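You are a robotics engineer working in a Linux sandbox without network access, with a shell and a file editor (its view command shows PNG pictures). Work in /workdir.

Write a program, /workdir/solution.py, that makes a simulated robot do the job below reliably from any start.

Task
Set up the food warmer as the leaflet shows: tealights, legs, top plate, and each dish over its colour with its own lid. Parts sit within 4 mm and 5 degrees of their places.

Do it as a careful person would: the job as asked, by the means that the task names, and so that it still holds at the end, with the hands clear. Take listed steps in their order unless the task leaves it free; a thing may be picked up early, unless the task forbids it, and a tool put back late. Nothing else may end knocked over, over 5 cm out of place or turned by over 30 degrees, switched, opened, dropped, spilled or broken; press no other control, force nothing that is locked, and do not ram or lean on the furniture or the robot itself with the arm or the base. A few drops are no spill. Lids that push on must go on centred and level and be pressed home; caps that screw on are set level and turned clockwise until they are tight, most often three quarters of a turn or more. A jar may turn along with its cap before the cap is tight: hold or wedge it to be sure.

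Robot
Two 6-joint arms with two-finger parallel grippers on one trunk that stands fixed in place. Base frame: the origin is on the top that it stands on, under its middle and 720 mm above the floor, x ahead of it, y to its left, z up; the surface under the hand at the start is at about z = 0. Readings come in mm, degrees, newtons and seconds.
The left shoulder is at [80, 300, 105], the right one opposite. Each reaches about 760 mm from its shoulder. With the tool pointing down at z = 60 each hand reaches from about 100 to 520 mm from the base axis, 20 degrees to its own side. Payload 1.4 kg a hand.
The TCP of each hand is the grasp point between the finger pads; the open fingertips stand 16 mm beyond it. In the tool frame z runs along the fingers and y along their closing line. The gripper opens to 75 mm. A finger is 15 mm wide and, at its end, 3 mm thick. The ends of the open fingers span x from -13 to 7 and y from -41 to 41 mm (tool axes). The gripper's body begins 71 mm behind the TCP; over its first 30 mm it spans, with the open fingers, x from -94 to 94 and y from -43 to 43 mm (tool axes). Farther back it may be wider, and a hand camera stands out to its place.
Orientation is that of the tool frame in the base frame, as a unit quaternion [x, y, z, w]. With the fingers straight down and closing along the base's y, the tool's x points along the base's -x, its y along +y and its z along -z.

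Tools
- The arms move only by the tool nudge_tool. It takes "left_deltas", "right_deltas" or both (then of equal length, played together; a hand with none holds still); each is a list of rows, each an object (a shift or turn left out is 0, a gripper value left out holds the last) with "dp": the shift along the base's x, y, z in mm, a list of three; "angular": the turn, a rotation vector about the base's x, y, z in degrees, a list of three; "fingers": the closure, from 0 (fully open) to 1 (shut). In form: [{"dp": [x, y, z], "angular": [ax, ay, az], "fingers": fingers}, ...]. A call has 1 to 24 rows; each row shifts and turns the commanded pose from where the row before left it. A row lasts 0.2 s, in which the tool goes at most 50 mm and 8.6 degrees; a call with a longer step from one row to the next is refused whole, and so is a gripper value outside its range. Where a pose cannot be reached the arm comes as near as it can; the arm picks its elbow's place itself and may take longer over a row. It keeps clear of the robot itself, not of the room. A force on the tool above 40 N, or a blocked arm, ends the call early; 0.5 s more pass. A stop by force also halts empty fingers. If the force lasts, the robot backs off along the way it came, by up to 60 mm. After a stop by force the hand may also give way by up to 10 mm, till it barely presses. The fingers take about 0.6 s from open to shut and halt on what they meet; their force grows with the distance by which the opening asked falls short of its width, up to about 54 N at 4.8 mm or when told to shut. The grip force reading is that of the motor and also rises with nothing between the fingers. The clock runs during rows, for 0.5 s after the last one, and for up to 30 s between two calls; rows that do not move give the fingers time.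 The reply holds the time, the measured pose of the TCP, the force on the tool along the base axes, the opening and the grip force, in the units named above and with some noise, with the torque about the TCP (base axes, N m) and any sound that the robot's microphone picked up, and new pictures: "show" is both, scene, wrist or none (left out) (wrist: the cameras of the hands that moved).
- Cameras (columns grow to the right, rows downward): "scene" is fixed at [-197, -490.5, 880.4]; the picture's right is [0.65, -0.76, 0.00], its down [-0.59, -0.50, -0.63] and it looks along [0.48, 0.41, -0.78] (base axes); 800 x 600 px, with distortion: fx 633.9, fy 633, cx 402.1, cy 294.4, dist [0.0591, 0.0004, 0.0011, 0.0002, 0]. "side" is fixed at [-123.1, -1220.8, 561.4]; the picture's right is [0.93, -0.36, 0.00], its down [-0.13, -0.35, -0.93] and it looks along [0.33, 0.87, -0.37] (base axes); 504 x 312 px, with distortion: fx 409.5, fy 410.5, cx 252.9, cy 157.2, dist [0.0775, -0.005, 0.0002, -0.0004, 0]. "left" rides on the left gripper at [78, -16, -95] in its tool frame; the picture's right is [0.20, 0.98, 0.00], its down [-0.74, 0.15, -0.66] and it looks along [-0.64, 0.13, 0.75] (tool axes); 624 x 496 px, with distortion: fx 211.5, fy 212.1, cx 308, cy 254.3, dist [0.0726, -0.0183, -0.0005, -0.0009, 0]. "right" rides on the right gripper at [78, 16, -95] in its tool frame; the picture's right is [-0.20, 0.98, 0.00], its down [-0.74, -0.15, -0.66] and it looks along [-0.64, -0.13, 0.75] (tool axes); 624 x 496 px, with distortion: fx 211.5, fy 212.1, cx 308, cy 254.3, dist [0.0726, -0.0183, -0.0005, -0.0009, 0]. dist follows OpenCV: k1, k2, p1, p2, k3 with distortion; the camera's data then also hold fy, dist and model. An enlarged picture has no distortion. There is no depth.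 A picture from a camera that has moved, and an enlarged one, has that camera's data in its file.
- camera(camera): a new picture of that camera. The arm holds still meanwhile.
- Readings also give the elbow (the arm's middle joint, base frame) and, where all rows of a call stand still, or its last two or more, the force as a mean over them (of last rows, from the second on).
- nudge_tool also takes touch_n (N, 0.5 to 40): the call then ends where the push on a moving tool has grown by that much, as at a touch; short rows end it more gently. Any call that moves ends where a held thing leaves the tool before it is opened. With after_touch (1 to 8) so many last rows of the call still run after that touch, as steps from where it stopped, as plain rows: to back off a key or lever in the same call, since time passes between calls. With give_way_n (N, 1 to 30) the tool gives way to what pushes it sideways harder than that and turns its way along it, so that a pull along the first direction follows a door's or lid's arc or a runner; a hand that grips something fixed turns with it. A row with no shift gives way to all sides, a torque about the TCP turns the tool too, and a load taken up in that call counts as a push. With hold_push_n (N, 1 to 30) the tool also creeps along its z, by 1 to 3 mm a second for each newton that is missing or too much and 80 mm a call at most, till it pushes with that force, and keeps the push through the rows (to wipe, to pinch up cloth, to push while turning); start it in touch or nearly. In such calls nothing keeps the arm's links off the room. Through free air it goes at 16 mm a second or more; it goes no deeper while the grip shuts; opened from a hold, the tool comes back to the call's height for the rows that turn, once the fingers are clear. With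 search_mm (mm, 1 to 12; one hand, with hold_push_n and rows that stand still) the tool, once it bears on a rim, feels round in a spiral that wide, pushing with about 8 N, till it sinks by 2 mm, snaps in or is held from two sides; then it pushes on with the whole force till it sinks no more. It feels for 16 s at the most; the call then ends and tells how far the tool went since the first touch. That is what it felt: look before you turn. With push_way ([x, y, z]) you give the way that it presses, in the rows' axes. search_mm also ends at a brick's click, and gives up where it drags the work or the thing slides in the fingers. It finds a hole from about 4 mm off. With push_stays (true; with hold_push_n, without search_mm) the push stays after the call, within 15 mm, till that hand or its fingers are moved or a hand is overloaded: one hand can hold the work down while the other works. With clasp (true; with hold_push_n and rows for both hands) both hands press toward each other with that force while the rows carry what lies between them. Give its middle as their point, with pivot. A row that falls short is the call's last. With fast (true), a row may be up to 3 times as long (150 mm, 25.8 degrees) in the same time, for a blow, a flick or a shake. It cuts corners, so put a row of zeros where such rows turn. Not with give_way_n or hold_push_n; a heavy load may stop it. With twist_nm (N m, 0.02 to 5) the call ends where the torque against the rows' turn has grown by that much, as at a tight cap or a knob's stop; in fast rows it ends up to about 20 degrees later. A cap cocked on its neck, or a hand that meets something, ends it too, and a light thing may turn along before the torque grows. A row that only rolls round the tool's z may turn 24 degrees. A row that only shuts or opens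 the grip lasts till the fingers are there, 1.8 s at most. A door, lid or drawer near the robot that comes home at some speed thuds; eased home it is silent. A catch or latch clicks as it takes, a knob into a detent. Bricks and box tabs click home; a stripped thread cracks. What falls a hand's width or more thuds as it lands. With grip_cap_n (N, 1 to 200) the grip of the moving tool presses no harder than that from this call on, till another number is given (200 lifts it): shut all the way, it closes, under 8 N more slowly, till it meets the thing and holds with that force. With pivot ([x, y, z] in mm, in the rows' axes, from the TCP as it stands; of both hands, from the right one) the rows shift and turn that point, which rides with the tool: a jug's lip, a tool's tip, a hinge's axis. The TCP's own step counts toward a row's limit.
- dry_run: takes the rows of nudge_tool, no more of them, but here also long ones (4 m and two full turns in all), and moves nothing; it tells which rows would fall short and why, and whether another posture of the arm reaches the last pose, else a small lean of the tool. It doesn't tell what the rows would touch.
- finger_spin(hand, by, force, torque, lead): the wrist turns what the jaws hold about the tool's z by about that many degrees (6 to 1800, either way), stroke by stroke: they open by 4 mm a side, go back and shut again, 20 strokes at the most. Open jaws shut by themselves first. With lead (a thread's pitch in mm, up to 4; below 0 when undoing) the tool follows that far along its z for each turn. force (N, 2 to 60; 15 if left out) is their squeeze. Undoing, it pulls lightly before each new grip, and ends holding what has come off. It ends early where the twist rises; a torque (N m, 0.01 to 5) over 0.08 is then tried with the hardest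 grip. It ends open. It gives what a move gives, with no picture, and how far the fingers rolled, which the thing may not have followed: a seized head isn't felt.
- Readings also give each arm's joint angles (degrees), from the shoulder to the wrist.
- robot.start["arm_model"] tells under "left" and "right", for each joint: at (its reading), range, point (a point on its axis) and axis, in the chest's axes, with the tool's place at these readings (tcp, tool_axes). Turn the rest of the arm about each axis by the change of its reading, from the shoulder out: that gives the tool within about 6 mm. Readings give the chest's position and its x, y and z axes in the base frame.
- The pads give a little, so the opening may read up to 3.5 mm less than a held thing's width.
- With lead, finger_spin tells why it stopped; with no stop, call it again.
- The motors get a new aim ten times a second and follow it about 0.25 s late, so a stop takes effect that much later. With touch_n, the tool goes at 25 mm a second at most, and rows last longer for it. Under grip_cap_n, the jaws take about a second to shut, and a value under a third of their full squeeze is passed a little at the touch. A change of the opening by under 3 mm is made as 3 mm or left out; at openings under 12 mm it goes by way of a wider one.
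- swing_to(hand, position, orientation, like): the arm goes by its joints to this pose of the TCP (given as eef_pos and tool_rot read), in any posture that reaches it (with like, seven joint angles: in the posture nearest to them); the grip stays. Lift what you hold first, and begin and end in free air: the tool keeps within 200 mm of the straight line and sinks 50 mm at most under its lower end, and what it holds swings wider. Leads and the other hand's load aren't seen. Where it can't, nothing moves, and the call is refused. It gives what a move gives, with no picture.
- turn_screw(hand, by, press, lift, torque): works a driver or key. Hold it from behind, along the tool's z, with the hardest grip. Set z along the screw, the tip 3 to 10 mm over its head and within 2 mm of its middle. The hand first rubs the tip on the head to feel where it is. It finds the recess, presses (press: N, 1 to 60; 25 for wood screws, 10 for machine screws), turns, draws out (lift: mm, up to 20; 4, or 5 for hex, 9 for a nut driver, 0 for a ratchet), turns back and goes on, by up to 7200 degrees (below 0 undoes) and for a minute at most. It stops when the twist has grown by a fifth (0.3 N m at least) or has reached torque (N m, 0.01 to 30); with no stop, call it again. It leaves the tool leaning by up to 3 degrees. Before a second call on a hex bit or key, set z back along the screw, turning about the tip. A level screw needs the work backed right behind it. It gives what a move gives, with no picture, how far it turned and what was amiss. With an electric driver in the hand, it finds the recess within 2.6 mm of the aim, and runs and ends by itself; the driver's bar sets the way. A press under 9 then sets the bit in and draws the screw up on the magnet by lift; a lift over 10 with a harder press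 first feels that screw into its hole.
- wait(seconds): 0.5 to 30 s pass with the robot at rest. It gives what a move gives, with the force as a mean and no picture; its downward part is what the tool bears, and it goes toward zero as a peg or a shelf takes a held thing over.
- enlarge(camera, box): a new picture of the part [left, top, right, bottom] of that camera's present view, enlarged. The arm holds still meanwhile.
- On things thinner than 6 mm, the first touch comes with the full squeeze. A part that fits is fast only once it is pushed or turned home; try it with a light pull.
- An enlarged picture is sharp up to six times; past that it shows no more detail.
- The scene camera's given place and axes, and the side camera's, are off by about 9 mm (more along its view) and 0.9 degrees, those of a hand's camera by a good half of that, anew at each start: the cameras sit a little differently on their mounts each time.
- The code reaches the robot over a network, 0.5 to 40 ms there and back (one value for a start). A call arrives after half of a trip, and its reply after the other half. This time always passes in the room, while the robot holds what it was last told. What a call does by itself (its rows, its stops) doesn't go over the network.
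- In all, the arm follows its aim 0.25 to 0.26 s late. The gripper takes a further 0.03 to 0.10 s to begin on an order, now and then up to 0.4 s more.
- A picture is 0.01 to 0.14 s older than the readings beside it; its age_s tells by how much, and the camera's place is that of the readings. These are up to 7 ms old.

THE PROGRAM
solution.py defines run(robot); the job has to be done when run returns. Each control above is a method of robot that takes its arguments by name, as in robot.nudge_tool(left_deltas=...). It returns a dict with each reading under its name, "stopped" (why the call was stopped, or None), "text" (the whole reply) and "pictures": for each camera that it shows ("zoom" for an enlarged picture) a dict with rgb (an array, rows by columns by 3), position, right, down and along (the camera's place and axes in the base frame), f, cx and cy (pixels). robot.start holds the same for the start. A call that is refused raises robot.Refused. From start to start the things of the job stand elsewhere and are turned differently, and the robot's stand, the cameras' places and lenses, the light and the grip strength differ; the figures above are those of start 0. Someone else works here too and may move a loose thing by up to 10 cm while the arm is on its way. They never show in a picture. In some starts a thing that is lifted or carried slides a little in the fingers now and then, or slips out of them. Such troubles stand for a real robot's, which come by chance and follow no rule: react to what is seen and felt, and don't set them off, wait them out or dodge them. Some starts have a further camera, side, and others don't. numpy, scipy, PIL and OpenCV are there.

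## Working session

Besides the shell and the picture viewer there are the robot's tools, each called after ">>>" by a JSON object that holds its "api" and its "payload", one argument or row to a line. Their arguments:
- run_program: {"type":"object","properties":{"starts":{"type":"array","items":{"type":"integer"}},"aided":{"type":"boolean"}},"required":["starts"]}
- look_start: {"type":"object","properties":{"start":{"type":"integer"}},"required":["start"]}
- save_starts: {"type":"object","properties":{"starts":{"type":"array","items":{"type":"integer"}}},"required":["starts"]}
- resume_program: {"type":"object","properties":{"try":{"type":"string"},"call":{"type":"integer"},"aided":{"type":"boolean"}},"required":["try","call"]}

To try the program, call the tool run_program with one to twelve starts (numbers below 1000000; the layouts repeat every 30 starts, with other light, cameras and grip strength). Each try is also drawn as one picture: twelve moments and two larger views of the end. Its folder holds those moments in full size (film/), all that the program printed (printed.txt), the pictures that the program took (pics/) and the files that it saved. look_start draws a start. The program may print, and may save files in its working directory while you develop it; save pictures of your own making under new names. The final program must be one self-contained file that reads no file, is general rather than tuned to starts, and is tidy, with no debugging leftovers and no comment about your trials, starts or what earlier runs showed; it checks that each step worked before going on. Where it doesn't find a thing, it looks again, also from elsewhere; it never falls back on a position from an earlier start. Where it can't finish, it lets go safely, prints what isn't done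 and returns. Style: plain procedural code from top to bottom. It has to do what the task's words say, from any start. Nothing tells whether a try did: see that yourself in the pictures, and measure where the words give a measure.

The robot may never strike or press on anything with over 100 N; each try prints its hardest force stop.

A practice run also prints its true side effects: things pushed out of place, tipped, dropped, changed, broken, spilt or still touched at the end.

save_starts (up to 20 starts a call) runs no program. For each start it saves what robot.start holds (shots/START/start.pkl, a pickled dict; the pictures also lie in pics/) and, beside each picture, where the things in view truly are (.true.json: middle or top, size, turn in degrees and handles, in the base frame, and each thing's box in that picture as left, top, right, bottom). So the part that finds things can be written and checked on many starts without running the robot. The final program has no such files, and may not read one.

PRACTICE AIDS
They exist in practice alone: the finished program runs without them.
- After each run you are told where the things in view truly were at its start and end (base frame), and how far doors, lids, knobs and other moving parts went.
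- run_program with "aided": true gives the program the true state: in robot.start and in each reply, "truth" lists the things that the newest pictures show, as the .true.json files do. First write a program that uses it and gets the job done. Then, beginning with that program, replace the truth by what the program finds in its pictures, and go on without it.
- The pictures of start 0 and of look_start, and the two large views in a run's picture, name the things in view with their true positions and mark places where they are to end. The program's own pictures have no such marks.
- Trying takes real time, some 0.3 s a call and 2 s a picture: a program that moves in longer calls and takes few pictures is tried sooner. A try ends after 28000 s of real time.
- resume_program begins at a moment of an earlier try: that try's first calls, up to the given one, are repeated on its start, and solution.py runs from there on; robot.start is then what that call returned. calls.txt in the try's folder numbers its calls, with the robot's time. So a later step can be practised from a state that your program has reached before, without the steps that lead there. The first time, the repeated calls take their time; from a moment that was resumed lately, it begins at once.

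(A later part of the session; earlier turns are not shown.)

```bash
cd /workdir; cat src/5_look.py src/dev.py; cat lg.sh
```

```text
# ---------------------------------------------------------------------------------------------------- looking

# Posts from which a hand camera overlooks the board: radius, bearing, height and lean.
LOOKOUTS = [[(200, 0, 160), (200, -30, 160), (200, -60, 160), (380, -35, 150, 15)],
            [(260, 10, 160, 5), (300, -20, 170, 10), (300, -55, 170, 10), (160, -25, 160)]]


def photograph(job, side):
    forget_drift(job["arms"][side])
    return job["robot"].camera(camera=side)["pictures"][side]


def tour(job, lookouts):
    """Pictures from each hand at its lookouts. The other hand keeps out of the way meanwhile."""
    pictures = {}
    for side in SIDES:
        park(job, [other for other in SIDES if other != side])
        pictures[side] = []
        for post in [(200, 30, 160)] * (side == "right") + lookouts:
            go_to_post(job, side, *post)
            pictures[side].append(photograph(job, side))
    return pictures


def lessons(job):
    """What has been learnt of the arms' errors so far, to go back to."""
    return {side: {key: arm[key] for key in ("errors", "error_doubt")} for side, arm in job["arms"].items()}


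def relocate(job, views, before, reaches):
    """Fits the views and all known things afresh, from what had been learnt before. Returns what locate does."""
    for side in SIDES:
        job["arms"][side].update(before[side])
    return locate(job["arms"], views, known(job), reaches)


def floor_for(job, thing):
    return job["board"]["T"][2, 3] + (PLATE_RAILS if thing["kind"] == "plate" else 0)


def map_parts(job, pictures, board_guess, unlearnt):
    """Builds the map from one guess at the board's pose. Each round of finds sharpens the views for the next."""
    arms, board = job["arms"], job["board"]
    for side in SIDES:
        arms[side].update(unlearnt[side])
    views = [view_of(arms[side], picture) for side in SIDES for picture in pictures[side]]
    for thing in job["things"]:
        thing.update(T=None, doubt=doubt_for(thing["kind"], ANYWHERE), seen=True)
    board["T"] = board_guess
    board["T"] = relocate(job, views, unlearnt, (32, 26, 20, 14, 8, 5, 3))[0][0]
    for _ in range(3):
        for thing in job["things"]:
            if thing["T"] is None:
                support, T = find(views, thing, known(job), floor_for(job, thing))
                thing["T"] = T if support > 0.45 else None
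                if thing is job["base"] and support > 0.45 and not read_marks(views, thing):
                    thing["T"] = None
        for thing, T, _, support in zip(known(job), *relocate(job, views, unlearnt, (24, 16, 10, 6, 3, 2))):
            thing["T"] = thing["home"] = T if support > 0.5 or thing is board else None
        complete = len(known(job)) == len(job["things"])
        parts = known(job, board)
        if not find_again(views, board, parts, refit(views, board, parts, board["T"], doubt_for("board", FIXED))[0]):
            if complete:
                return True
    return False


def survey(job):
    """Finds the board and all parts, and how the cameras and the arms' readings are off."""
    arms, unlearnt = job["arms"], lessons(job)
    pictures = {side: [] for side in SIDES}
    for lookouts in LOOKOUTS:
        views = []
        for side, taken in tour(job, lookouts).items():
            pictures[side] += taken
            arms[side].update(unlearnt[side])
            arms[side]["cast"] = colour_cast([view_of(arms[side], picture) for picture in pictures[side]])
            calibrate_mount(arms[side], pictures[side])
            views += [view_of(arms[side], picture) for picture in pictures[side]]
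        if any(map_parts(job, pictures, guess, unlearnt) for guess in guesses(views, job["board"], BOARD_TOP)[:3]):
            return
    raise RuntimeError("not found: " + ", ".join(thing["name"] for thing in job["things"] if thing["T"] is None))


def keep_heading(thing, T):
    """T, turned end for end if that is nearer to how the thing stood."""
    return T @ spun(180) if T[:2, 0] @ thing["T"][:2, 0] < 0 else T


def find_again(views, thing, others, share):
    """Seeks a thing of whose outline only that share shows where it should. Tells whether it was found elsewhere."""
    better, T = refit(views, thing, others, thing["T"], doubt_for(thing["kind"], ROUGH))
    if better < 0.7 and not thing["placed"]:
        better, T = find(views, thing, others, thing["T"][2, 3])
    if better > max(0.6, share + 0.12):
        thing["T"] = keep_heading(thing, T)
    return better > max(0.6, share + 0.12)


def likely_poses(job, thing):
    """Poses that a thing held or just let go may be near, each with its doubt and a handicap if it is a wild one."""
    sides, handicaps = holders(job, thing), (0, 0.1, 0.25)
    start = carried_pose(job, thing) if sides else thing["T"]
    if len(sides) != 1:
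        return zip([start] * 3, [doubt_for(thing["kind"], slack) for slack in (RELEASED, ASKEW, TUMBLED)], handicaps)
    tool = tool_of(job["arms"][sides[0]])
    if thing["kind"] != "plate":
        return zip([start] * 3, [doubt_in_hand(tool, start, slack) for slack in (GRIPPED, SLID, SWUNG)], handicaps)
    hinge = pose(tool[:3, 3], start[:3, :3])
    droops = np.outer((0, 10, 20, 30), (np.sign((inv(start) @ tool)[1, 3]), 0, 0))
    return [(T, doubt_in_hand(hinge, T, HANGING), 0) for T in hinge @ pose(rotation=turn(droops)) @ inv(hinge) @ start]


def look_closely(job, views, thing, others):
    """Fits a thing that is held or has just been let go."""
    best = (0.35, carried_pose(job, thing) if holders(job, thing) else thing["T"])
    for start, doubt, handicap in likely_poses(job, thing):
        if best[0] < 0.8:
            share, T = refit(views, thing, others, start, doubt)
            best = max(best, (share - handicap, T), key=lambda entry: entry[0])
    thing["seen"], thing["T"] = best[0] > 0.35, best[1]
    for side in holders(job, thing):
        job["arms"][side]["in_hand"] = inv(tool_of(job["arms"][side])) @ thing["T"]


def look(job, sides, wanted=(), loose=None):
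    """Brings all that shows in those hands' cameras up to date, and the wanted things with most care.

    A thing that is held, or the loose one that has just been let go, may be off in any way.
    """
    arms = job["arms"]
    views = [view_of(arms[side], photograph(job, side)) for side in sides]
    loose = loose or next((arms[side]["held"] for side in sides if arms[side]["held"]), None)
    things, before = known(job, loose), lessons(job)
    for view in views:
        view["in_front"] += [(gripper_shape(arm["opening"]), inv(view["tool"] @ view["mount"]) @ tool_of(arm))
                             for arm in arms.values() if arm is not view["arm"]]
    hiding = [behind(view, [loose] * bool(loose)) for view in views]
    for thing in things:
        slack = FIXED if thing is job["board"] else NEAR if thing in wanted else SETTLED
        thing["doubt"] = doubt_for(thing["kind"], slack)
    poses, shown, support = locate(arms, hiding, things, (14, 8, 5, 3, 2))
    suspects = [(thing, share) for thing, amount, share in zip(things[1:], shown[1:], support[1:])
                if (amount > 5 and share < 0.65 if thing in wanted else
                    amount > 20 and share < 0.4 and not thing["placed"])]
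    base_before = job["base"]["T"]
    if any([find_again(hiding, thing, known(job, thing, loose), share) for thing, share in suspects]):
        for thing in things:
            thing["T"] = job["base"]["T"] @ inv(base_before) @ thing["T"] if thing["placed"] else thing["T"]
        for side in SIDES:
            arms[side].update(before[side])
        poses, shown, support = locate(arms, hiding, things, (14, 8, 5, 3, 2))
    for thing, T, amount, share in zip(things, poses, shown, support):
        thing["T"] = T
        if amount > (5 if thing in wanted else 20) and thing is not job["board"] and not thing["placed"]:
            thing["seen"] = share > (0.4 if thing in wanted else 0.25)
    if loose:
        look_closely(job, [dict(view, tool=fitted["tool"]) for view, fitted in zip(views, hiding)], loose, things)
    for thing in [*wanted, *[loose] * bool(loose)]:
        if not thing["seen"] and not holders(job, thing):
            raise RuntimeError(f"the {thing['name']} isn't where it was")


def seek(job, views, thing, others):
    """The thing's support and pose in the views: where it was, upright on the board, or lying in any way."""
    best = refit(views, thing, others, thing["T"], doubt_for(thing["kind"], ASKEW))
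    if best[0] < 0.7:
        best = max(best, find(views, thing, others, floor_for(job, thing)), key=lambda entry: entry[0])
    for start in [thing["T"]] + wild_guesses(views, thing, others) if best[0] < 0.8 else []:
        share, T = refit(views, thing, others, start, doubt_for(thing["kind"], TUMBLED))
        if share - 0.05 > best[0] and foot_of(thing, T) > job["board"]["T"][2, 3] - BOARD_TOP - 3:
            best = share - 0.05, T
    return best


def search(job):
    """Looks over everything from the lookouts, for the things that are lost and for others that have shifted."""
    for lookouts in LOOKOUTS:
        pictures = tour(job, lookouts)
        views = [view_of(job["arms"][side], picture) for side in SIDES for picture in pictures[side]]
        lost = [thing for thing in known(job) if not thing["seen"]]
        others = known(job, *lost)
        for other in others:
            other["doubt"] = doubt_for(other["kind"], FIXED if other is job["board"] else SETTLED)
        _, shown, support = locate(job["arms"], views, others, (12, 6, 3, 2))
        suspects = [(other, share) for other, amount, share in zip(others[1:], shown[1:], support[1:])
                    if amount > 15 and share < 0.55]
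        for thing, share in [(thing, 0) for thing in lost] + suspects:
            better, T = seek(job, views, thing, [other for other in known(job, thing) if other["seen"]])
            if better > max(0.5, share + 0.15):
                thing.update(T=keep_heading(thing, T), seen=True, placed=False)
        if all(thing["seen"] for thing in lost):
            break




# ==== development instrumentation ====
import os, pickle, time, traceback
np.set_printoptions(precision=1, suppress=True, linewidth=220)
_log = open("log.txt", "w"); _raw = open("raw.pkl", "wb")
_S = {"call": 0, "reply": None, "pics": [], "job": None}
_print = print
def print(*a, **k):
    _print(*a, **k)
    if not k:
        _print(f"[{_S['call']}] !!!!", *a, file=_log, flush=True)
def log(*a):
    _print(f"[{_S['call']}]", *a, file=_log, flush=True)
def _p(T):
    return f"{T[:3,3]} yaw {yaw_of(T):.1f} tilt {tilt_of(T):.1f}"
class _Proxy:
    def __init__(s, robot):
        s.r = robot; s.start = robot.start; s.Refused = robot.Refused
    def nudge_tool(s, **k):
        fault = _S.get("fault")
        if fault and fault["side"] + "_deltas" in k:
            n = len(k[fault["side"] + "_deltas"])
            if fault["row"] < n - 1:
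                _S["fault"] = None; r = fault["row"]
                k = {a: [dict(x) for x in b[:min(r + 3, n)]] for a, b in k.items()}
                k[fault["side"] + "_deltas"][r]["fingers"] = fault["open"]
                log("INJECT", fault); _FAULTS[fault["kind"]] -= 1
                s.nudge_tool(**k)
                rep = s.nudge_tool(**{fault["side"] + "_deltas": [{}, {}, {"fingers": 1}, {}, {}]})
                return dict(rep, stopped="injected")
            fault["row"] = max(fault["row"] - n, 0)
        _S["call"] += 1
        rep = s.r.nudge_tool(**k)
        for side in SIDES:
            rows = k.get(side + "_deltas")
            if rows:
                d = np.sum([r.get("dp", [0, 0, 0]) for r in rows], axis=0); a = np.sum([r.get("angular", [0, 0, 0]) for r in rows], axis=0)
                before = read_tool(_S["reply"] or s.start, side); got = gap(read_tool(rep, side), before)
                log(f"   .{side[0]} n{len(rows)} cmd {np.r_[d,a].astype(float)} got {got} at {np.array(rep[side+'_eef_pos'])} F {np.array(rep[side+'_wrist_force'])} op {rep[side+'_opening']} g {rep[side+'_gripper_force']} t {rep['t']}")
        extra = [l for l in rep["text"].split("\n") if not l.startswith(("t:", "left_", "right_", "chest", "left joints allow", "right joints allow", "head pan"))]
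        if rep["stopped"] or extra: log("   STOP/TEXT", rep["stopped"], extra)
        _S["reply"] = rep
        pickle.dump((_S["call"], k, {a: b for a, b in rep.items() if a not in ("pictures", "text")}), _raw); _raw.flush()
        return rep
    def wait(s, **k):
        _S["call"] += 1
        rep = s.r.wait(**k); _S["reply"] = rep
        log("   wait", rep["left_opening"], rep["right_opening"], [l for l in rep["text"].split("\n") if not l.startswith(("t:", "left", "right", "chest", "head pan"))])
        return rep
    def camera(s, **k):
        _S["call"] += 1
        rep = s.r.camera(**k)
        _S["pics"].append((_S["call"], k["camera"], rep["pictures"][k["camera"]], rep.get("truth")))
        return rep
def overlay(job, side, picture, k=2):
    arm = job["arms"][side]; view = view_of(arm, picture); cam = view["tool"] @ view["mount"]
    things = known(job)
    e = expected_edges(view, [(t["shape"], inv(cam) @ t["T"]) for t in things] + view["in_front"], len(things) + 1)
    im = cv2.resize((255 * (view["rgb"] / 255.) ** 0.7).astype(np.uint8), None, fx=k, fy=k, interpolation=cv2.INTER_CUBIC)
    if e is not None:
        off, cl = match_edges(view, e, np.full(len(e["index"]), 3.0))
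        for p, o, c in zip(e["pixels"], off, cl):
            cv2.circle(im, (int((p[0] + .5) * k * 8 - 4), int((p[1] + .5) * k * 8 - 4)), 8, (0, 255, 255) if c > .3 and abs(o) < 1.2 else (255, 0, 255), -1, cv2.LINE_AA, 3)
    return im
def _dump(job, name, extra=None):
    os.makedirs("states", exist_ok=True)
    pickle.dump(({k: v for k, v in job.items() if k != "robot"}, extra), open(f"states/{_S['call']:04d}_{name}.pkl", "wb"))
def _truth(thing, truth):
    name = {"dish": f"{thing['colour']} dish", "lid": f"{thing['colour']} dish lid", "leg": "warmer leg", "plate": "top plate", "base": "warmer base", "tealight": "tealight"}.get(thing["kind"])
    truth = truth.get("things", []) if isinstance(truth, dict) else truth or []
    c = [t for t in truth if t["name"] == name]
    if not c: return ""
    t = min(c, key=lambda t: norm(np.array(t["centre"]) - thing["T"][:3, 3]))
    return f"TRUE {t['centre'][:2]} foot {t['foot_top_z'][0]} yaw {t['yaw']} tilt {t['tilt']}"
_look, _refit, _locate = look, refit, locate
def refit(views, thing, others, T, slack):
    r = _refit(views, thing, others, T, slack)
    if _S.get("in_look"): log(f"      refit {thing['name']} slack {np.sqrt(slack[2,2]):.1f}/{np.sqrt(slack[0,0]):.1f} support {r[0]:.2f} change {gap(r[1], T)}")
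    return r
def locate(arms, views, things, reaches):
    before = [true_pose(v["arm"], v["read"]) for v in views]
    r = _locate(arms, views, things, reaches)
    log("      locate cam change", *[gap(v["tool"], b) for v, b in zip(views[:2], before)], " ".join(f"{t['name'].replace(' ','')}:{a:.0f}/{b:.2f}" for t, a, b in zip(things, r[1], r[2]) if a > 3))
    return r
def look(job, sides, wanted=(), loose=None, **k):
    _dump(job, "look", (list(sides), [t["name"] for t in wanted], loose and loose["name"]))
    n = len(_S["pics"]); before = {t["name"]: t["T"] for t in known(job)}; t0 = time.process_time(); _S["in_look"] = True
    try:
        return _look(job, sides, wanted, loose, **k)
    finally:
        _S["in_look"] = False
        truth = _S["pics"][-1][3]
        for t in [*wanted, *([loose] if loose else []), *[job["arms"][s]["held"] for s in list(sides)[:1] if job["arms"][s]["held"]]]:
            log(f"   look {t['name']} {_p(t['T'])} change {gap(t['T'], before[t['name']])} {_truth(t, truth)} cpu {time.process_time()-t0:.1f}")
        os.makedirs("ov", exist_ok=True)
        for call, side, picture, _ in _S["pics"][n:]:
            cv2.imwrite(f"ov/{call:04d}_{side}.jpg", overlay(job, side, picture)[..., ::-1], [1, 88])
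        del _S["pics"][:]
def _wrap(name, describe):
    inner = globals()[name]
    def outer(job, *a, **k):
        log(name.upper(), describe(job, *a, **k))
        r = inner(job, *a, **k)
        if name == "survey":
            _dump(job, "survey")
            for t in known(job): log("   ", t["name"], _p(t["T"]))
            for arm in job["arms"].values(): log("   errors", arm["errors"], "mount", gap(arm["mount"], arm["read_mount"]), "cast", arm["cast"] * 10)
        if name == "settle":
            log("   settled", *[gap(g, tool_of(job["arms"][s])) for s, g in a[0].items()])
        if name == "move_on" and a[0]["placed"]: log("INSTALLED", a[0]["name"])
        if name == "search":
            _dump(job, "searched", _S["lost"])
            for t in known(job):
                if t["name"] in _S["lost"] or t["T"] is not _S["before"][t["name"]]: log("   FOUND?", t["name"], t["seen"], _p(t["T"]), *{_truth(t, p[3]) for p in _S["pics"]})
            pickle.dump([p[3] for p in _S["pics"]], open(f"states/{_S['call']:04d}_truth.pk", "wb"))
            del _S["pics"][:]
        return r
    globals()[name] = outer
def _hand(job, s, T):
    arm = job["arms"][s]
    return f"{s} at {T[:3,3]} lean {np.degrees(np.arccos(min(-T[2,2],1))):.0f} roll {(np.degrees(np.arctan2(-T[1,0],-T[0,0]))-azimuth(arm,T)+180)%360-180:.0f}"
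_wrap("survey", lambda job: "")
def _lost(job):
    _S["lost"] = [x["name"] for x in known(job) if not x["seen"]]; _dump(job, "search", _S["lost"]); _S["before"] = {x["name"]: x["T"] for x in known(job)}
    return _S["lost"]
_wrap("search", _lost)
_wrap("regain", lambda job, t: "")
_wrap("lay_down", lambda job, t, spot=None: t["name"])
_travel = travel
def travel(job, goals, **k):
    sides = [s for s in goals if job["arms"][s]["held"]]
    if sides and "rng" in _S:
        t = job["arms"][sides[0]]["held"]; rng = _S["rng"]
        if _FAULTS.get(t["kind"], 0) > 0 and rng.random() < _CHANCE[t["kind"]]:
            _S["fault"] = {"kind": t["kind"], "side": sides[rng.integers(len(sides))], "row": int(rng.integers(0, 12 if t["kind"] == "plate" else 26)),
                           "open": 1 - (GRIPS[t["kind"]]["open"] - 4) / 75}
    try: return _travel(job, goals, **k)
    finally: _S["fault"] = None
_FAULTS = {}
_CHANCE = {"tealight": 0.7, "leg": 0.7, "plate": 0.9, "dish": 0.6, "lid": 0.8}
_wrap("move_on", lambda job, t: t["name"])
_wrap("settle", lambda job, g, *a: "")
_wrap("pick", lambda job, t, grips: t["name"] + " " + "; ".join(_hand(job, s, stance(t["T"]) @ g) for s, g in grips.items()))
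_wrap("put_down", lambda job, t, spot=None: t["name"] + (" spot " + _p(spot) if spot is not None else " seat " + _p(seat_of(job, t))))
_wrap("let_go", lambda job, t: t["name"] + " " + _p(t["T"]) + " " + "; ".join(_hand(job, s, tool_of(job["arms"][s])) for s in holders(job, t)))
_attempt = attempt
def attempt(job, step, *a):
    def traced(job, *a):
        try: step(job, *a)
        except ValueError: log(traceback.format_exc()); raise
    return _attempt(job, traced, *a)
_seated = is_seated
def is_seated(thing, seat):
    r = _seated(thing, seat); e = seat_error(thing, seat)
    if e[0] < 30: log("   seated?", thing["name"], r, np.array(e))
    return r
_run = run
def run(robot):
    try:
        _S["rng"] = np.random.default_rng(int(robot.start["pictures"]["left"]["rgb"].sum()) + 1)
        _run(_Proxy(robot))
    except Exception:
        log(traceback.format_exc()); _print(traceback.format_exc()[-600:])
#!/bin/bash
# lg.sh run from to [grep]
f=$(ls -d runs/$1* | head -1)/log.txt
awk -v a=$2 -v b=$3 '{n=substr($1,2)+0; if(n>=a&&n<=b) print}' $f | grep -E "${4:-.}" | grep -v "SETTLE " | sed -E 's/ +/ /g; s/\[ /[/g; s/ cpu.*//; s/ t [0-9.]+$//; s/-0\. /0 /g; s/\. / /g; s/\.\]/]/g' | cut -c1-${5:-190}
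```

>>> {"api": "run_program", "payload": {
  "starts": [18,19,20],
  "aided": true
}}

```text
start 18: the program ran to its end; ended at 2147 s after 1226 calls; force stops 0; side effects: none; picture: runs/018_start18/film.png
truly, at the start (base frame, mm): warmer leg middle [441.0, 215.0, 53.0], turned 0.0 degrees; warmer leg middle [441.0, 338.0, 53.0], turned 0.0 degrees; top plate middle [406.0, -190.0, 40.0], turned -90.0 degrees; tealight middle [473.0, 40.0, 16.0], turned -90.0 degrees; red dish middle [221.0, 185.0, 27.0], turned -90.0 degrees; red dish lid middle [331.0, -450.0, 29.0], turned -90.0 degrees; tealight middle [473.0, 112.0, 16.0], turned -90.0 degrees; yellow dish middle [346.0, 205.0, 27.0], turned -90.0 degrees; yellow dish lid middle [445.0, -450.0, 29.0], turned -90.0 degrees; tealight middle [371.0, 325.0, 16.0], turned -90.0 degrees; green dish middle [271.0, 315.0, 27.0], turned -90.0 degrees; green dish lid middle [217.0, -450.0, 29.0], turned -90.0 degrees; warmer base middle [241.0, -190.0, 21.0], turned -90.0 degrees; food warmer leaflet middle [609.0, -124.0, 133.0], turned -90.0 degrees; warmer parts board middle [331.0, -60.0, 10.0], turned -90.0 degrees; blue drying cloth middle [602.0, -497.0, 22.0], its own corners [[544.0, -388.0, 1.0], [603.0, -503.0, 1.0], [513.0, -625.0, 13.0], [666.0, -511.0, 1.0]], 18% lying open
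truly, at the end (base frame, mm): warmer leg middle [241.0, -348.0, 67.0], turned -90.0 degrees; warmer leg middle [241.0, -32.0, 67.0], turned -90.0 degrees; top plate middle [242.0, -190.0, 117.0], turned -90.0 degrees; tealight middle [241.0, -288.0, 30.0], turned 132.0 degrees; red dish middle [296.0, 97.0, 27.0], turned 25.0 degrees; red dish lid middle [331.0, -450.0, 29.0], turned -90.0 degrees; tealight middle [240.0, -190.0, 30.0], turned -153.0 degrees; yellow dish middle [311.0, 199.0, 27.0], turned -132.0 degrees; yellow dish lid middle [445.0, -450.0, 29.0], turned -90.0 degrees; tealight middle [241.0, -92.0, 30.0], turned -9.0 degrees; green dish middle [271.0, 315.0, 27.0], turned -90.0 degrees; green dish lid middle [217.0, -450.0, 29.0], turned -90.0 degrees; warmer base middle [241.0, -190.0, 21.0], turned -90.0 degrees; blue drying cloth middle [602.0, -497.0, 22.0], its own corners [[544.0, -388.0, 1.0], [603.0, -503.0, 1.0], [513.0, -625.0, 13.0], [666.0, -511.0, 1.0]], 18% lying open; warmer parts board middle [331.0, -60.0, 10.0], turned -90.0 degrees
Setback: the tealight 3 has shifted in the fingers.
Setback: the tealight 3 slipped out of the left hand.
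Setback: the tealight 2 slipped out of the left hand.
Setback: the tealight 1 slipped out of the left hand.
Setback: the tealight 1 has shifted in the fingers.
Setback: injected.
Setback: the leg 1 has shifted in the fingers.
Setback: the leg 1 can't be set down as it is held.
Setback: the leg 1 can't be set down as it is held.
Setback: the leg 1 can't be set down as it is held.
Setback: the leg 1 can't be set down as it is held.
Setback: the leg 1 can't be set down as it is held.
Setback: the leg 1 can't be set down as it is held.
Setback: the leg 1 can't be set down as it is held.
Setback: the leg 1 can't be set down as it is held.
Setback: the plate slipped out of the left hand.
Setback: the red dish slipped out of the right hand.
Setback: the red dish is nowhere to be seen.
Setback: the red dish is nowhere to be seen.
Setback: the red dish is nowhere to be seen.
Setback: the red dish is nowhere to be seen.
Setback: the red dish is nowhere to be seen.
Setback: the red dish is nowhere to be seen.
Setback: the red dish is nowhere to be seen.
Setback: the red dish is nowhere to be seen.
Setback: the red dish is nowhere to be seen.
Setback: the red dish is nowhere to be seen.
Setback: the red dish is nowhere to be seen.
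Setback: giving up on the red dish.
Not in place: red dish, yellow dish, green dish, red lid, yellow lid, green lid

start 19: the program ran to its end; ended at 656 s after 345 calls; force stops 0; side effects: none; picture: runs/018_start19/film.png
truly, at the start (base frame, mm): warmer leg middle [441.0, 215.0, 53.0], turned 0.0 degrees; warmer leg middle [441.0, 338.0, 53.0], turned 0.0 degrees; top plate middle [406.0, -190.0, 40.0], turned -90.0 degrees; tealight middle [473.0, 40.0, 16.0], turned -90.0 degrees; red dish middle [221.0, 185.0, 27.0], turned -90.0 degrees; red dish lid middle [331.0, -450.0, 29.0], turned -90.0 degrees; tealight middle [473.0, 112.0, 16.0], turned -90.0 degrees; yellow dish middle [346.0, 205.0, 27.0], turned -90.0 degrees; yellow dish lid middle [445.0, -450.0, 29.0], turned -90.0 degrees; tealight middle [371.0, 325.0, 16.0], turned -90.0 degrees; green dish middle [271.0, 315.0, 27.0], turned -90.0 degrees; green dish lid middle [217.0, -450.0, 29.0], turned -90.0 degrees; warmer base middle [241.0, -190.0, 21.0], turned -90.0 degrees; warmer parts board middle [331.0, -60.0, 10.0], turned -90.0 degrees; blue drying cloth middle [602.0, -497.0, 22.0], its own corners [[544.0, -388.0, 1.0], [603.0, -503.0, 1.0], [513.0, -625.0, 13.0], [666.0, -511.0, 1.0]], 18% lying open; food warmer leaflet middle [599.0, -60.0, 133.0], turned -90.0 degrees
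truly, at the end (base frame, mm): warmer leg middle [441.0, 215.0, 53.0], turned 0.0 degrees; warmer leg middle [441.0, 338.0, 53.0], turned 0.0 degrees; top plate middle [406.0, -190.0, 40.0], turned -90.0 degrees; tealight middle [241.0, -288.0, 30.0], turned -176.0 degrees; red dish middle [221.0, 185.0, 27.0], turned -90.0 degrees; red dish lid middle [331.0, -450.0, 29.0], turned -90.0 degrees; tealight middle [264.0, 9.0, 27.0], turned 0.0 degrees; yellow dish middle [346.0, 205.0, 27.0], turned -90.0 degrees; yellow dish lid middle [445.0, -450.0, 29.0], turned -90.0 degrees; tealight middle [371.0, 325.0, 16.0], turned -90.0 degrees; green dish middle [271.0, 315.0, 27.0], turned -90.0 degrees; green dish lid middle [217.0, -450.0, 29.0], turned -90.0 degrees; warmer base middle [241.0, -190.0, 21.0], turned -90.0 degrees; blue drying cloth middle [602.0, -497.0, 22.0], its own corners [[544.0, -388.0, 1.0], [603.0, -503.0, 1.0], [513.0, -625.0, 13.0], [666.0, -511.0, 1.0]], 18% lying open; warmer parts board middle [331.0, -60.0, 10.0], turned -90.0 degrees
Setback: the tealight 3 has shifted in the fingers.
Setback: the tealight 2 slipped out of the right hand.
Setback: the tealight 2 is nowhere to be seen.
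Setback: the tealight 2 is nowhere to be seen.
Setback: the tealight 2 is nowhere to be seen.
Setback: no hand can get at the tealight 2.
Setback: no hand can get at the tealight 2.
Setback: no hand can get at the tealight 2.
Setback: no hand can get at the tealight 2.
Setback: no hand can get at the tealight 2.
Setback: no hand can get at the tealight 2.
Setback: giving up on the tealight 2.
Not in place: plate, red dish, yellow dish, green dish, red lid, yellow lid, green lid, leg 1, leg 2, tealight 1, tealight 2

start 20: the program ran to its end; ended at 1382 s after 830 calls; force stops 0; side effects: none; picture: runs/018_start20/film.png
truly, at the start (base frame, mm): warmer leg middle [441.0, 215.0, 53.0], turned 0.0 degrees; warmer leg middle [441.0, 338.0, 53.0], turned 0.0 degrees; top plate middle [406.0, -190.0, 40.0], turned -90.0 degrees; tealight middle [473.0, 40.0, 16.0], turned -90.0 degrees; red dish middle [221.0, 185.0, 27.0], turned -90.0 degrees; red dish lid middle [331.0, -450.0, 29.0], turned -90.0 degrees; tealight middle [473.0, 112.0, 16.0], turned -90.0 degrees; yellow dish middle [346.0, 205.0, 27.0], turned -90.0 degrees; yellow dish lid middle [445.0, -450.0, 29.0], turned -90.0 degrees; tealight middle [371.0, 325.0, 16.0], turned -90.0 degrees; green dish middle [271.0, 315.0, 27.0], turned -90.0 degrees; green dish lid middle [217.0, -450.0, 29.0], turned -90.0 degrees; warmer base middle [241.0, -190.0, 21.0], turned -90.0 degrees; warmer parts board middle [331.0, -60.0, 10.0], turned -90.0 degrees; blue drying cloth middle [602.0, -497.0, 22.0], its own corners [[544.0, -388.0, 1.0], [603.0, -503.0, 1.0], [513.0, -625.0, 13.0], [666.0, -511.0, 1.0]], 18% lying open; food warmer leaflet middle [599.0, -60.0, 133.0],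 turned -90.0 degrees
truly, at the end (base frame, mm): warmer leg middle [241.0, -348.0, 66.0], turned -90.0 degrees; warmer leg middle [241.0, -32.0, 66.0], turned -90.0 degrees; top plate middle [241.0, -191.0, 117.0], turned -90.0 degrees; tealight middle [241.0, -288.0, 30.0], turned 98.0 degrees; red dish middle [241.0, -91.0, 86.0], turned -92.0 degrees; red dish lid middle [240.0, -91.0, 119.0], turned -35.0 degrees; tealight middle [240.0, -190.0, 30.0], turned -152.0 degrees; yellow dish middle [239.0, -189.0, 86.0], turned -153.0 degrees; yellow dish lid middle [241.0, -189.0, 119.0], turned 6.0 degrees; tealight middle [240.0, -92.0, 30.0], turned 107.0 degrees; green dish middle [240.0, -290.0, 86.0], turned -126.0 degrees; green dish lid middle [240.0, -289.0, 119.0], turned -71.0 degrees; warmer base middle [241.0, -190.0, 21.0], turned -90.0 degrees; warmer parts board middle [331.0, -60.0, 10.0], turned -90.0 degrees; blue drying cloth middle [602.0, -497.0, 22.0], its own corners [[544.0, -388.0, 1.0], [603.0, -503.0, 1.0], [513.0, -625.0, 13.0], [666.0, -511.0, 1.0]], 18% lying open
Setback: the tealight 3 slipped out of the right hand.
Setback: the tealight 3 slipped out of the right hand.
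Setback: the tealight 2 slipped out of the left hand.
Setback: injected.
Setback: the plate slipped out of the right hand.
Setback: the red dish slipped out of the right hand.
Setback: the red dish slipped out of the right hand.
Setback: the red lid slipped out of the right hand.
Setback: the red lid slipped out of the right hand.
The food warmer is set up.
```

```bash
cd /workdir; for s in 18 19 20; do echo "=== $s"; ./lg.sh 018_start$s 0 2000 'INJECT|REGAIN|LAY_DOWN|SEARCH|FOUND|!!!!|INSTALLED|PICK|PUT_DOWN' 200; done
```

```text
=== 18
[21] PICK tealight 3 left at [465.5 43.7 30.5] lean 16 roll -46
[34] !!!! Setback: the tealight 3 has shifted in the fingers.
[34] LAY_DOWN tealight 3
[34] INJECT {'kind': 'tealight', 'side': 'left', 'row': 10, 'open': 0.36}
[37] !!!! Setback: the tealight 3 slipped out of the left hand.
[37] SEARCH ['tealight 3']
[58] FOUND? tealight 3 True [376.7 25.1 8 ] yaw 0.0 tilt 0.0 TRUE [384.0, 24.0] foot 8.0 yaw -84.0 tilt 0
[58] PICK tealight 3 right at [376.7 25.1 29.5] lean 0 roll 68
[70] PUT_DOWN tealight 3 seat [232.9 -286.7 22 ] yaw -0.2 tilt 0.0
[93] INSTALLED tealight 3
[93] PICK tealight 2 left at [466.2 113.2 29.5] lean 0 roll -71
[108] PUT_DOWN tealight 2 spot [270 60 8] yaw 90.0 tilt 0.0
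[108] INJECT {'kind': 'tealight', 'side': 'left', 'row': 20, 'open': 0.36}
[111] !!!! Setback: the tealight 2 slipped out of the left hand.
[111] SEARCH ['tealight 2']
[132] FOUND? tealight 2 True [323.6 64.1 8 ] yaw 0.0 tilt 0.0 TRUE [331.0, 62.0] foot 8.0 yaw -51.0 tilt 0
[132] PICK tealight 2 right at [323.6 64.1 29.5] lean 0 roll 60
[141] PUT_DOWN tealight 2 seat [233.5 -188.8 22 ] yaw -0.3 tilt 0.0
[166] INSTALLED tealight 2
[166] PICK tealight 1 left at [364.7 326.7 29.5] lean 0 roll 85
[177] PUT_DOWN tealight 1 seat [233 -90.8 22 ] yaw -0.1 tilt 0.0
[177] INJECT {'kind': 'tealight', 'side': 'left', 'row': 16, 'open': 0.36}
[180] !!!! Setback: the tealight 1 slipped out of the left hand.
[180] SEARCH ['tealight 1']
[222] FOUND? tealight 1 True [408.1 162 8 ] yaw 21.0 tilt 4.3 TRUE [415.0, 160.0] foot 8.0 yaw -35.0 tilt 180
[222] PICK tealight 1 left at [406.9 161 29.4] lean 4 roll -71
[234] !!!! Setback: the tealight 1 has shifted in the fingers.
[234] LAY_DOWN tealight 1
[265] SEARCH ['tealight 1']
[286] FOUND? tealight 1 True [211.4 60.4 6.1] yaw -60.4 tilt 1.9 TRUE [218.0, 59.0] foot 8.0 yaw -2.0 tilt 180
[286] PICK tealight 1 left at [211.4 60.4 27.6] lean 0 roll -3
[298] PUT_DOWN tealight 1 seat [233.1 -90.9 22 ] yaw -0.2 tilt 0.0
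[316] PICK tealight 1 right at [232.9 -89.8 46.1] lean 4 roll -3
[329] PUT_DOWN tealight 1 seat [233.5 -90.6 22 ] yaw -0.2 tilt 0.0
[351] INSTALLED tealight 1
[351] PICK leg 1 left at [435 216.7 58 ] lean 0 roll -77
[364] PUT_DOWN leg 1 spot [220 60 8] yaw 90.0 tilt 0.0
[364] INJECT {'kind': 'leg', 'side': 'left', 'row': 0, 'open': 0.6266666666666667}
[367] !!!! Setback: injected.
[367] PUT_DOWN leg 1 spot [220 60 8] yaw 90.0 tilt 0.0
[371] !!!! Setback: the leg 1 has shifted in the fingers.
[371] LAY_DOWN leg 1
[389] SEARCH ['leg 1']
[410] FOUND? yellow dish True [302 200.9 8 ] yaw -0.0 tilt 0.0 TRUE [308.0, 199.0] foot 8.0 yaw -134.0 tilt 0
[410] FOUND? leg 1 True [242.3 85.8 8 ] yaw -90.4 tilt 0.0 TRUE [249.0, 84.0] foot 8.0 yaw 0.0 tilt 0
[410] PICK leg 1 right at [242.3 85.8 58 ] lean 0 roll 25
[422] PUT_DOWN leg 1 seat [232.8 -346.6 22 ] yaw -0.2 tilt 0.0
[422] !!!! Setback: the leg 1 can't be set down as it is held.
[422] PUT_DOWN leg 1 spot [220 60 8] yaw 90.0 tilt 0.0
[439] PICK leg 1 right at [219.3 59.5 58 ] lean 0 roll 25
[449] PUT_DOWN leg 1 seat [232.8 -346.5 22 ] yaw -0.1 tilt 0.0
[449] !!!! Setback: the leg 1 can't be set down as it is held.
[449] PUT_DOWN leg 1 spot [220 60 8] yaw 90.0 tilt 0.0
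[462] PICK leg 1 right at [220.7 60.8 58 ] lean 0 roll 24
[475] PUT_DOWN leg 1 seat [232.9 -346.6 22 ] yaw -0.1 tilt 0.0
[475] !!!! Setback: the leg 1 can't be set down as it is held.
[475] PUT_DOWN leg 1 spot [220 60 8] yaw 90.0 tilt 0.0
[493] PICK leg 1 right at [220 60.9 58 ] lean 0 roll 25
[504] PUT_DOWN leg 1 seat [232.9 -346.5 22 ] yaw -0.1 tilt 0.0
[504] !!!! Setback: the leg 1 can't be set down as it is held.
[504] PUT_DOWN leg 1 spot [220 60 8] yaw 90.0 tilt 0.0
[515] PICK leg 1 right at [219.5 60.2 58 ] lean 0 roll 24
[525] PUT_DOWN leg 1 seat [233 -346.5 22 ] yaw -0.1 tilt 0.0
[525] !!!! Setback: the leg 1 can't be set down as it is held.
[525] PUT_DOWN leg 1 spot [220 60 8] yaw 90.0 tilt 0.0
[543] PICK leg 1 right at [219.4 58.7 58 ] lean 0 roll 25
[554] PUT_DOWN leg 1 seat [233.1 -346.6 22 ] yaw -0.1 tilt 0.0
[554] !!!! Setback: the leg 1 can't be set down as it is held.
[554] PUT_DOWN leg 1 spot [220 60 8] yaw 90.0 tilt 0.0
[569] PICK leg 1 right at [219.6 59.5 58 ] lean 0 roll 24
[578] PUT_DOWN leg 1 seat [233.1 -346.4 22 ] yaw -0.1 tilt 0.0
[578] !!!! Setback: the leg 1 can't be set down as it is held.
[578] PUT_DOWN leg 1 spot [220 60 8] yaw 90.0 tilt 0.0
[595] PICK leg 1 right at [220 59.7 58 ] lean 0 roll 24
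[606] PUT_DOWN leg 1 seat [233.1 -346.5 22 ] yaw -0.1 tilt 0.0
[606] !!!! Setback: the leg 1 can't be set down as it is held.
[606] PUT_DOWN leg 1 spot [220 60 8] yaw 90.0 tilt 0.0
[622] PICK leg 1 right at [220.5 60 58 ] lean 0 roll 25
[632] PUT_DOWN leg 1 seat [233.1 -346.5 22 ] yaw -0.1 tilt 0.0
[651] INSTALLED leg 1
[651] PICK leg 2 left at [435.5 340.1 58 ] lean 0 roll 84
[663] PUT_DOWN leg 2 seat [233.4 -30.5 22 ] yaw -0.1 tilt 0.0
[679] INSTALLED leg 2
[679] PICK plate left at [398.8 -17.2 56.1] lean 22 roll 47; right at [397.8 -361.2 56.4] lean 7 roll 10
[698] PUT_DOWN plate seat [233.3 -188.2 97 ] yaw -0.4 tilt 0.0
[698] INJECT {'kind': 'plate', 'side': 'left', 'row': 3, 'open': 0.5733333333333333}
[701] !!!! Setback: the plate slipped out of the left hand.
[701] REGAIN 
[714] PUT_DOWN plate seat [233.5 -188.4 97 ] yaw -0.3 tilt 0.0
[740] INSTALLED plate
[740] PICK red dish right at [212.1 146.1 53.9] lean 7 roll -71
[754] PUT_DOWN red dish seat [233.9 -90.2 67 ] yaw -0.2 tilt 0.0
[755] INJECT {'kind': 'dish', 'side': 'right', 'row': 0, 'open': 0.6933333333333334}
[758] !!!! Setback: the red dish slipped out of the right hand.
[758] SEARCH ['red dish']
[801] FOUND? red dish False [248.5 -34 161.1] yaw 33.3 tilt 7.4 TRUE [296.0, 97.0] foot 8.0 yaw 25.0 tilt 180
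[801] !!!! Setback: the red dish is nowhere to be seen.
[801] SEARCH ['red dish']
[843] FOUND? red dish False [248.5 -34 161.1] yaw 33.3 tilt 7.4 TRUE [296.0, 97.0] foot 8.0 yaw 25.0 tilt 180
[843] !!!! Setback: the red dish is nowhere to be seen.
[843] SEARCH ['red dish']
[885] FOUND? red dish False [248.5 -34 161.1] yaw 33.3 tilt 7.4 TRUE [296.0, 97.0] foot 8.0 yaw 25.0 tilt 180
[885] !!!! Setback: the red dish is nowhere to be seen.
[885] SEARCH ['red dish']
[927] FOUND? red dish False [248.5 -34 161.1] yaw 33.3 tilt 7.4 TRUE [296.0, 97.0] foot 8.0 yaw 25.0 tilt 180
[927] !!!! Setback: the red dish is nowhere to be seen.
[927] SEARCH ['red dish']
[969] FOUND? red dish False [248.5 -34 161.1] yaw 33.3 tilt 7.4 TRUE [296.0, 97.0] foot 8.0 yaw 25.0 tilt 180
[969] !!!! Setback: the red dish is nowhere to be seen.
[969] SEARCH ['red dish']
[1012] FOUND? red dish False [248.5 -34 161.1] yaw 33.3 tilt 7.4 TRUE [296.0, 97.0] foot 8.0 yaw 25.0 tilt 180
[1012] !!!! Setback: the red dish is nowhere to be seen.
[1012] SEARCH ['red dish']
[1055] FOUND? red dish False [248.5 -34 161.1] yaw 33.3 tilt 7.4 TRUE [296.0, 97.0] foot 8.0 yaw 25.0 tilt 180
[1055] !!!! Setback: the red dish is nowhere to be seen.
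[1055] SEARCH ['red dish']
[1097] FOUND? red dish False [248.5 -34 161.1] yaw 33.3 tilt 7.4 TRUE [296.0, 97.0] foot 8.0 yaw 25.0 tilt 180
[1097] !!!! Setback: the red dish is nowhere to be seen.
[1097] SEARCH ['red dish']
[1139] FOUND? red dish False [248.5 -34 161.1] yaw 33.3 tilt 7.4 TRUE [296.0, 97.0] foot 8.0 yaw 25.0 tilt 180
[1139] !!!! Setback: the red dish is nowhere to be seen.
[1139] SEARCH ['red dish']
[1182] FOUND? red dish False [248.5 -34 161.1] yaw 33.3 tilt 7.4 TRUE [296.0, 97.0] foot 8.0 yaw 25.0 tilt 180
[1182] !!!! Setback: the red dish is nowhere to be seen.
[1182] SEARCH ['red dish']
[1224] FOUND? red dish False [248.5 -34 161.1] yaw 33.3 tilt 7.4 TRUE [296.0, 97.0] foot 8.0 yaw 25.0 tilt 180
[1224] !!!! Setback: the red dish is nowhere to be seen.
[1224] !!!! Setback: giving up on the red dish.
[1226] !!!! Not in place: red dish, yellow dish, green dish, red lid, yellow lid, green lid
=== 19
[21] PICK tealight 3 left at [469 39.8 30.4] lean 16 roll -46
[35] !!!! Setback: the tealight 3 has shifted in the fingers.
[35] LAY_DOWN tealight 3
[67] SEARCH ['tealight 3']
[88] FOUND? tealight 3 True [210.6 48.5 8.2] yaw -59.8 tilt 0.4 TRUE [214.0, 50.0] foot 8.0 yaw -72.0 tilt 0
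[88] PICK tealight 3 right at [210.6 48.5 29.7] lean 0 roll -0
[98] PUT_DOWN tealight 3 seat [236.3 -290.2 22 ] yaw -0.2 tilt 0.0
[123] PICK tealight 3 right at [236.3 -290.1 46.4] lean 5 roll -33
[133] PUT_DOWN tealight 3 seat [236.4 -290.5 21.9] yaw -0.2 tilt 0.0
[151] INSTALLED tealight 3
[151] PICK tealight 2 left at [469.6 109.8 29.5] lean 0 roll -65
[164] PUT_DOWN tealight 2 spot [240 50 8] yaw 90.0 tilt 0.0
[177] PICK tealight 2 right at [240.4 50.9 29.5] lean 0 roll -3
[192] PUT_DOWN tealight 2 seat [236.7 -192.5 21.9] yaw -0.2 tilt 0.0
[192] INJECT {'kind': 'tealight', 'side': 'right', 'row': 7, 'open': 0.36}
[195] !!!! Setback: the tealight 2 slipped out of the right hand.
[195] SEARCH ['tealight 2']
[238] FOUND? tealight 2 False [264.3 -55.1 55.6] yaw 43.0 tilt 4.7 TRUE [264.0, 9.0] foot 1.0 yaw 0.0 tilt 90
[238] !!!! Setback: the tealight 2 is nowhere to be seen.
[238] SEARCH ['tealight 2']
[280] FOUND? tealight 2 False [264.3 -55.1 55.6] yaw 43.0 tilt 4.7 TRUE [264.0, 9.0] foot 1.0 yaw 0.0 tilt 90
[280] !!!! Setback: the tealight 2 is nowhere to be seen.
[280] SEARCH ['tealight 2']
[322] FOUND? tealight 2 False [264.3 -55.1 55.6] yaw 43.0 tilt 4.7 TRUE [264.0, 9.0] foot 1.0 yaw 0.0 tilt 90
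[322] !!!! Setback: the tealight 2 is nowhere to be seen.
[322] SEARCH ['tealight 2']
[343] FOUND? tealight 2 True [260.1 -19.9 32 ] yaw -5.1 tilt 101.0 TRUE [264.0, 9.0] foot 1.0 yaw 0.0 tilt 90
[343] !!!! Setback: no hand can get at the tealight 2.
[343] !!!! Setback: no hand can get at the tealight 2.
[343] !!!! Setback: no hand can get at the tealight 2.
[343] !!!! Setback: no hand can get at the tealight 2.
[343] !!!! Setback: no hand can get at the tealight 2.
[343] !!!! Setback: no hand can get at the tealight 2.
[343] !!!! Setback: giving up on the tealight 2.
[345] !!!! Not in place: plate, red dish, yellow dish, green dish, red lid, yellow lid, green lid, leg 1, leg 2, tealight 1, tealight 2
=== 20
[21] PICK tealight 3 left at [470.2 39.9 30.4] lean 24 roll 32
[33] PUT_DOWN tealight 3 spot [200 30 8] yaw 90.0 tilt 0.0
[48] PICK tealight 3 right at [200.5 29.5 29.5] lean 0 roll -1
[61] PUT_DOWN tealight 3 seat [243.9 -289.8 21.9] yaw 0.3 tilt 0.0
[62] INJECT {'kind': 'tealight', 'side': 'right', 'row': 0, 'open': 0.36}
[65] !!!! Setback: the tealight 3 slipped out of the right hand.
[65] SEARCH ['tealight 3']
[87] FOUND? tealight 3 True [273.4 -214.3 25.1] yaw -6.9 tilt 7.8 TRUE [272.0, -213.0] foot 22.0 yaw 145.0 tilt 9
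[87] PICK tealight 3 right at [275.6 -216.3 46.4] lean 8 roll 2
[100] PUT_DOWN tealight 3 seat [243.7 -289.7 21.9] yaw 0.3 tilt 0.0
[101] INJECT {'kind': 'tealight', 'side': 'right', 'row': 0, 'open': 0.36}
[104] !!!! Setback: the tealight 3 slipped out of the right hand.
[104] SEARCH ['tealight 3']
[126] FOUND? tealight 3 True [244.8 -289.4 23.4] yaw -24.0 tilt 3.5 TRUE [241.0, -288.0] foot 22.0 yaw 98.0 tilt 0
[126] INSTALLED tealight 3
[126] PICK tealight 2 left at [473.5 111.7 29.5] lean 0 roll -66
[141] PUT_DOWN tealight 2 spot [280 50 8] yaw 90.0 tilt 0.0
[141] INJECT {'kind': 'tealight', 'side': 'left', 'row': 20, 'open': 0.36}
[144] !!!! Setback: the tealight 2 slipped out of the left hand.
[144] SEARCH ['tealight 2']
[165] FOUND? tealight 2 True [333 55.9 8 ] yaw -0.0 tilt 0.0 TRUE [332.0, 56.0] foot 8.0 yaw -51.0 tilt 0
[165] PICK tealight 2 right at [333 55.9 29.5] lean 0 roll 67
[176] PUT_DOWN tealight 2 seat [243.1 -191.8 22 ] yaw 0.4 tilt 0.0
[201] INSTALLED tealight 2
[201] PICK tealight 1 left at [370.2 324.4 29.5] lean 0 roll 91
[215] PUT_DOWN tealight 1 seat [242.5 -94.2 21.9] yaw 0.4 tilt 0.0
[237] INSTALLED tealight 1
[237] PICK leg 1 left at [441.5 215.6 58 ] lean 0 roll -77
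[248] PUT_DOWN leg 1 spot [230 60 8] yaw 90.0 tilt 0.0
[249] INJECT {'kind': 'leg', 'side': 'left', 'row': 0, 'open': 0.6266666666666667}
[252] !!!! Setback: injected.
[252] PUT_DOWN leg 1 spot [230 60 8] yaw 90.0 tilt 0.0
[272] PICK leg 1 right at [230.1 58.8 58 ] lean 0 roll 25
[287] PUT_DOWN leg 1 seat [243.8 -349.8 21.9] yaw 0.3 tilt 0.0
[307] INSTALLED leg 1
[307] PICK leg 2 left at [440.8 338.6 58 ] lean 0 roll 85
[319] PUT_DOWN leg 2 seat [242.1 -33.3 21.9] yaw 0.4 tilt 0.0
[345] INSTALLED leg 2
[345] PICK plate left at [407.4 -19 56 ] lean 22 roll 47; right at [409.5 -363 56.7] lean 8 roll 11
[364] PUT_DOWN plate seat [243.6 -191.9 96.9] yaw 0.5 tilt 0.0
[364] INJECT {'kind': 'plate', 'side': 'right', 'row': 5, 'open': 0.5733333333333333}
[367] !!!! Setback: the plate slipped out of the right hand.
[367] REGAIN 
[380] PUT_DOWN plate seat [288.1 -191.5 96.9] yaw 0.1 tilt 0.0
[410] INSTALLED plate
[410] PICK red dish right at [196.9 150 53.9] lean 7 roll 71
[425] PUT_DOWN red dish seat [243 -93.8 66.9] yaw 0.4 tilt 0.0
[425] INJECT {'kind': 'dish', 'side': 'right', 'row': 3, 'open': 0.6933333333333334}
[428] !!!! Setback: the red dish slipped out of the right hand.
[428] SEARCH ['red dish']
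[451] FOUND? red dish True [222.7 160.8 8 ] yaw 180.0 tilt 0.0 TRUE [222.0, 162.0] foot 8.0 yaw -85.0 tilt 0
[451] PICK red dish right at [187 139.2 54.2] lean 8 roll 47
[466] PUT_DOWN red dish seat [243 -93.8 66.9] yaw 0.4 tilt 0.0
[466] INJECT {'kind': 'dish', 'side': 'right', 'row': 5, 'open': 0.6933333333333334}
[469] !!!! Setback: the red dish slipped out of the right hand.
[469] SEARCH ['red dish']
[492] FOUND? red dish True [231.6 132.9 8 ] yaw 180.0 tilt 0.0 TRUE [231.0, 134.0] foot 8.0 yaw -87.0 tilt 0
[492] PICK red dish right at [255.4 98.7 54.2] lean 8 roll -28
[502] PUT_DOWN red dish seat [242.9 -93.9 66.9] yaw 0.4 tilt 0.0
[529] INSTALLED red dish
[529] PICK yellow dish left at [355.2 245.2 53.9] lean 7 roll -2
[540] PUT_DOWN yellow dish spot [250 110 8] yaw 90.0 tilt 0.0
[551] PICK yellow dish right at [274.9 75.9 54.3] lean 8 roll -25
[567] PUT_DOWN yellow dish seat [243.7 -192.1 66.9] yaw 0.3 tilt 0.0
[593] INSTALLED yellow dish
[593] PICK green dish left at [257.8 354 53.9] lean 7 roll 3
[604] PUT_DOWN green dish spot [230 60 8] yaw 90.0 tilt 0.0
[617] PICK green dish right at [190.2 72.8 53.9] lean 7 roll 1
[629] PUT_DOWN green dish seat [243.7 -290.4 67 ] yaw 0.2 tilt 0.0
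[650] INSTALLED green dish
[650] PICK red lid right at [334.8 -451 48.3] lean 4 roll 23
[660] PUT_DOWN red lid seat [242.9 -93.4 96.9] yaw 30.2 tilt 0.0
[660] INJECT {'kind': 'lid', 'side': 'right', 'row': 0, 'open': 0.52}
[663] !!!! Setback: the red lid slipped out of the right hand.
[663] SEARCH ['red lid']
[684] FOUND? red lid True [331.3 -449.7 8 ] yaw 0.0 tilt 0.0 TRUE [327.0, -449.0] foot 8.0 yaw -90.0 tilt 0
[684] PICK red lid right at [331.1 -449.7 48.4] lean 4 roll 23
[694] PUT_DOWN red lid seat [242.8 -93.4 96.9] yaw 30.2 tilt 0.0
[694] INJECT {'kind': 'lid', 'side': 'right', 'row': 14, 'open': 0.52}
[697] !!!! Setback: the red lid slipped out of the right hand.
[697] SEARCH ['red lid']
[718] FOUND? red lid True [354.4 -297 9.9] yaw -21.8 tilt 5.1 TRUE [352.0, -294.0] foot 6.0 yaw -70.0 tilt 5
[718] PICK red lid right at [354.3 -293.5 50.1] lean 6 roll 13
[728] PUT_DOWN red lid seat [242.8 -93.4 96.9] yaw 30.2 tilt 0.0
[747] INSTALLED red lid
[747] PICK yellow lid right at [448.4 -449.8 48.4] lean 4 roll -45
[758] PUT_DOWN yellow lid seat [243 -191.2 96.9] yaw -5.8 tilt 0.0
[779] INSTALLED yellow lid
[779] PICK green lid right at [221.1 -451.5 48 ] lean 0 roll 7
[789] PUT_DOWN green lid seat [244.1 -291.1 96.9] yaw 78.4 tilt 0.0
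[807] INSTALLED green lid
[807] SEARCH []
[830] !!!! The food warmer is set up.
```

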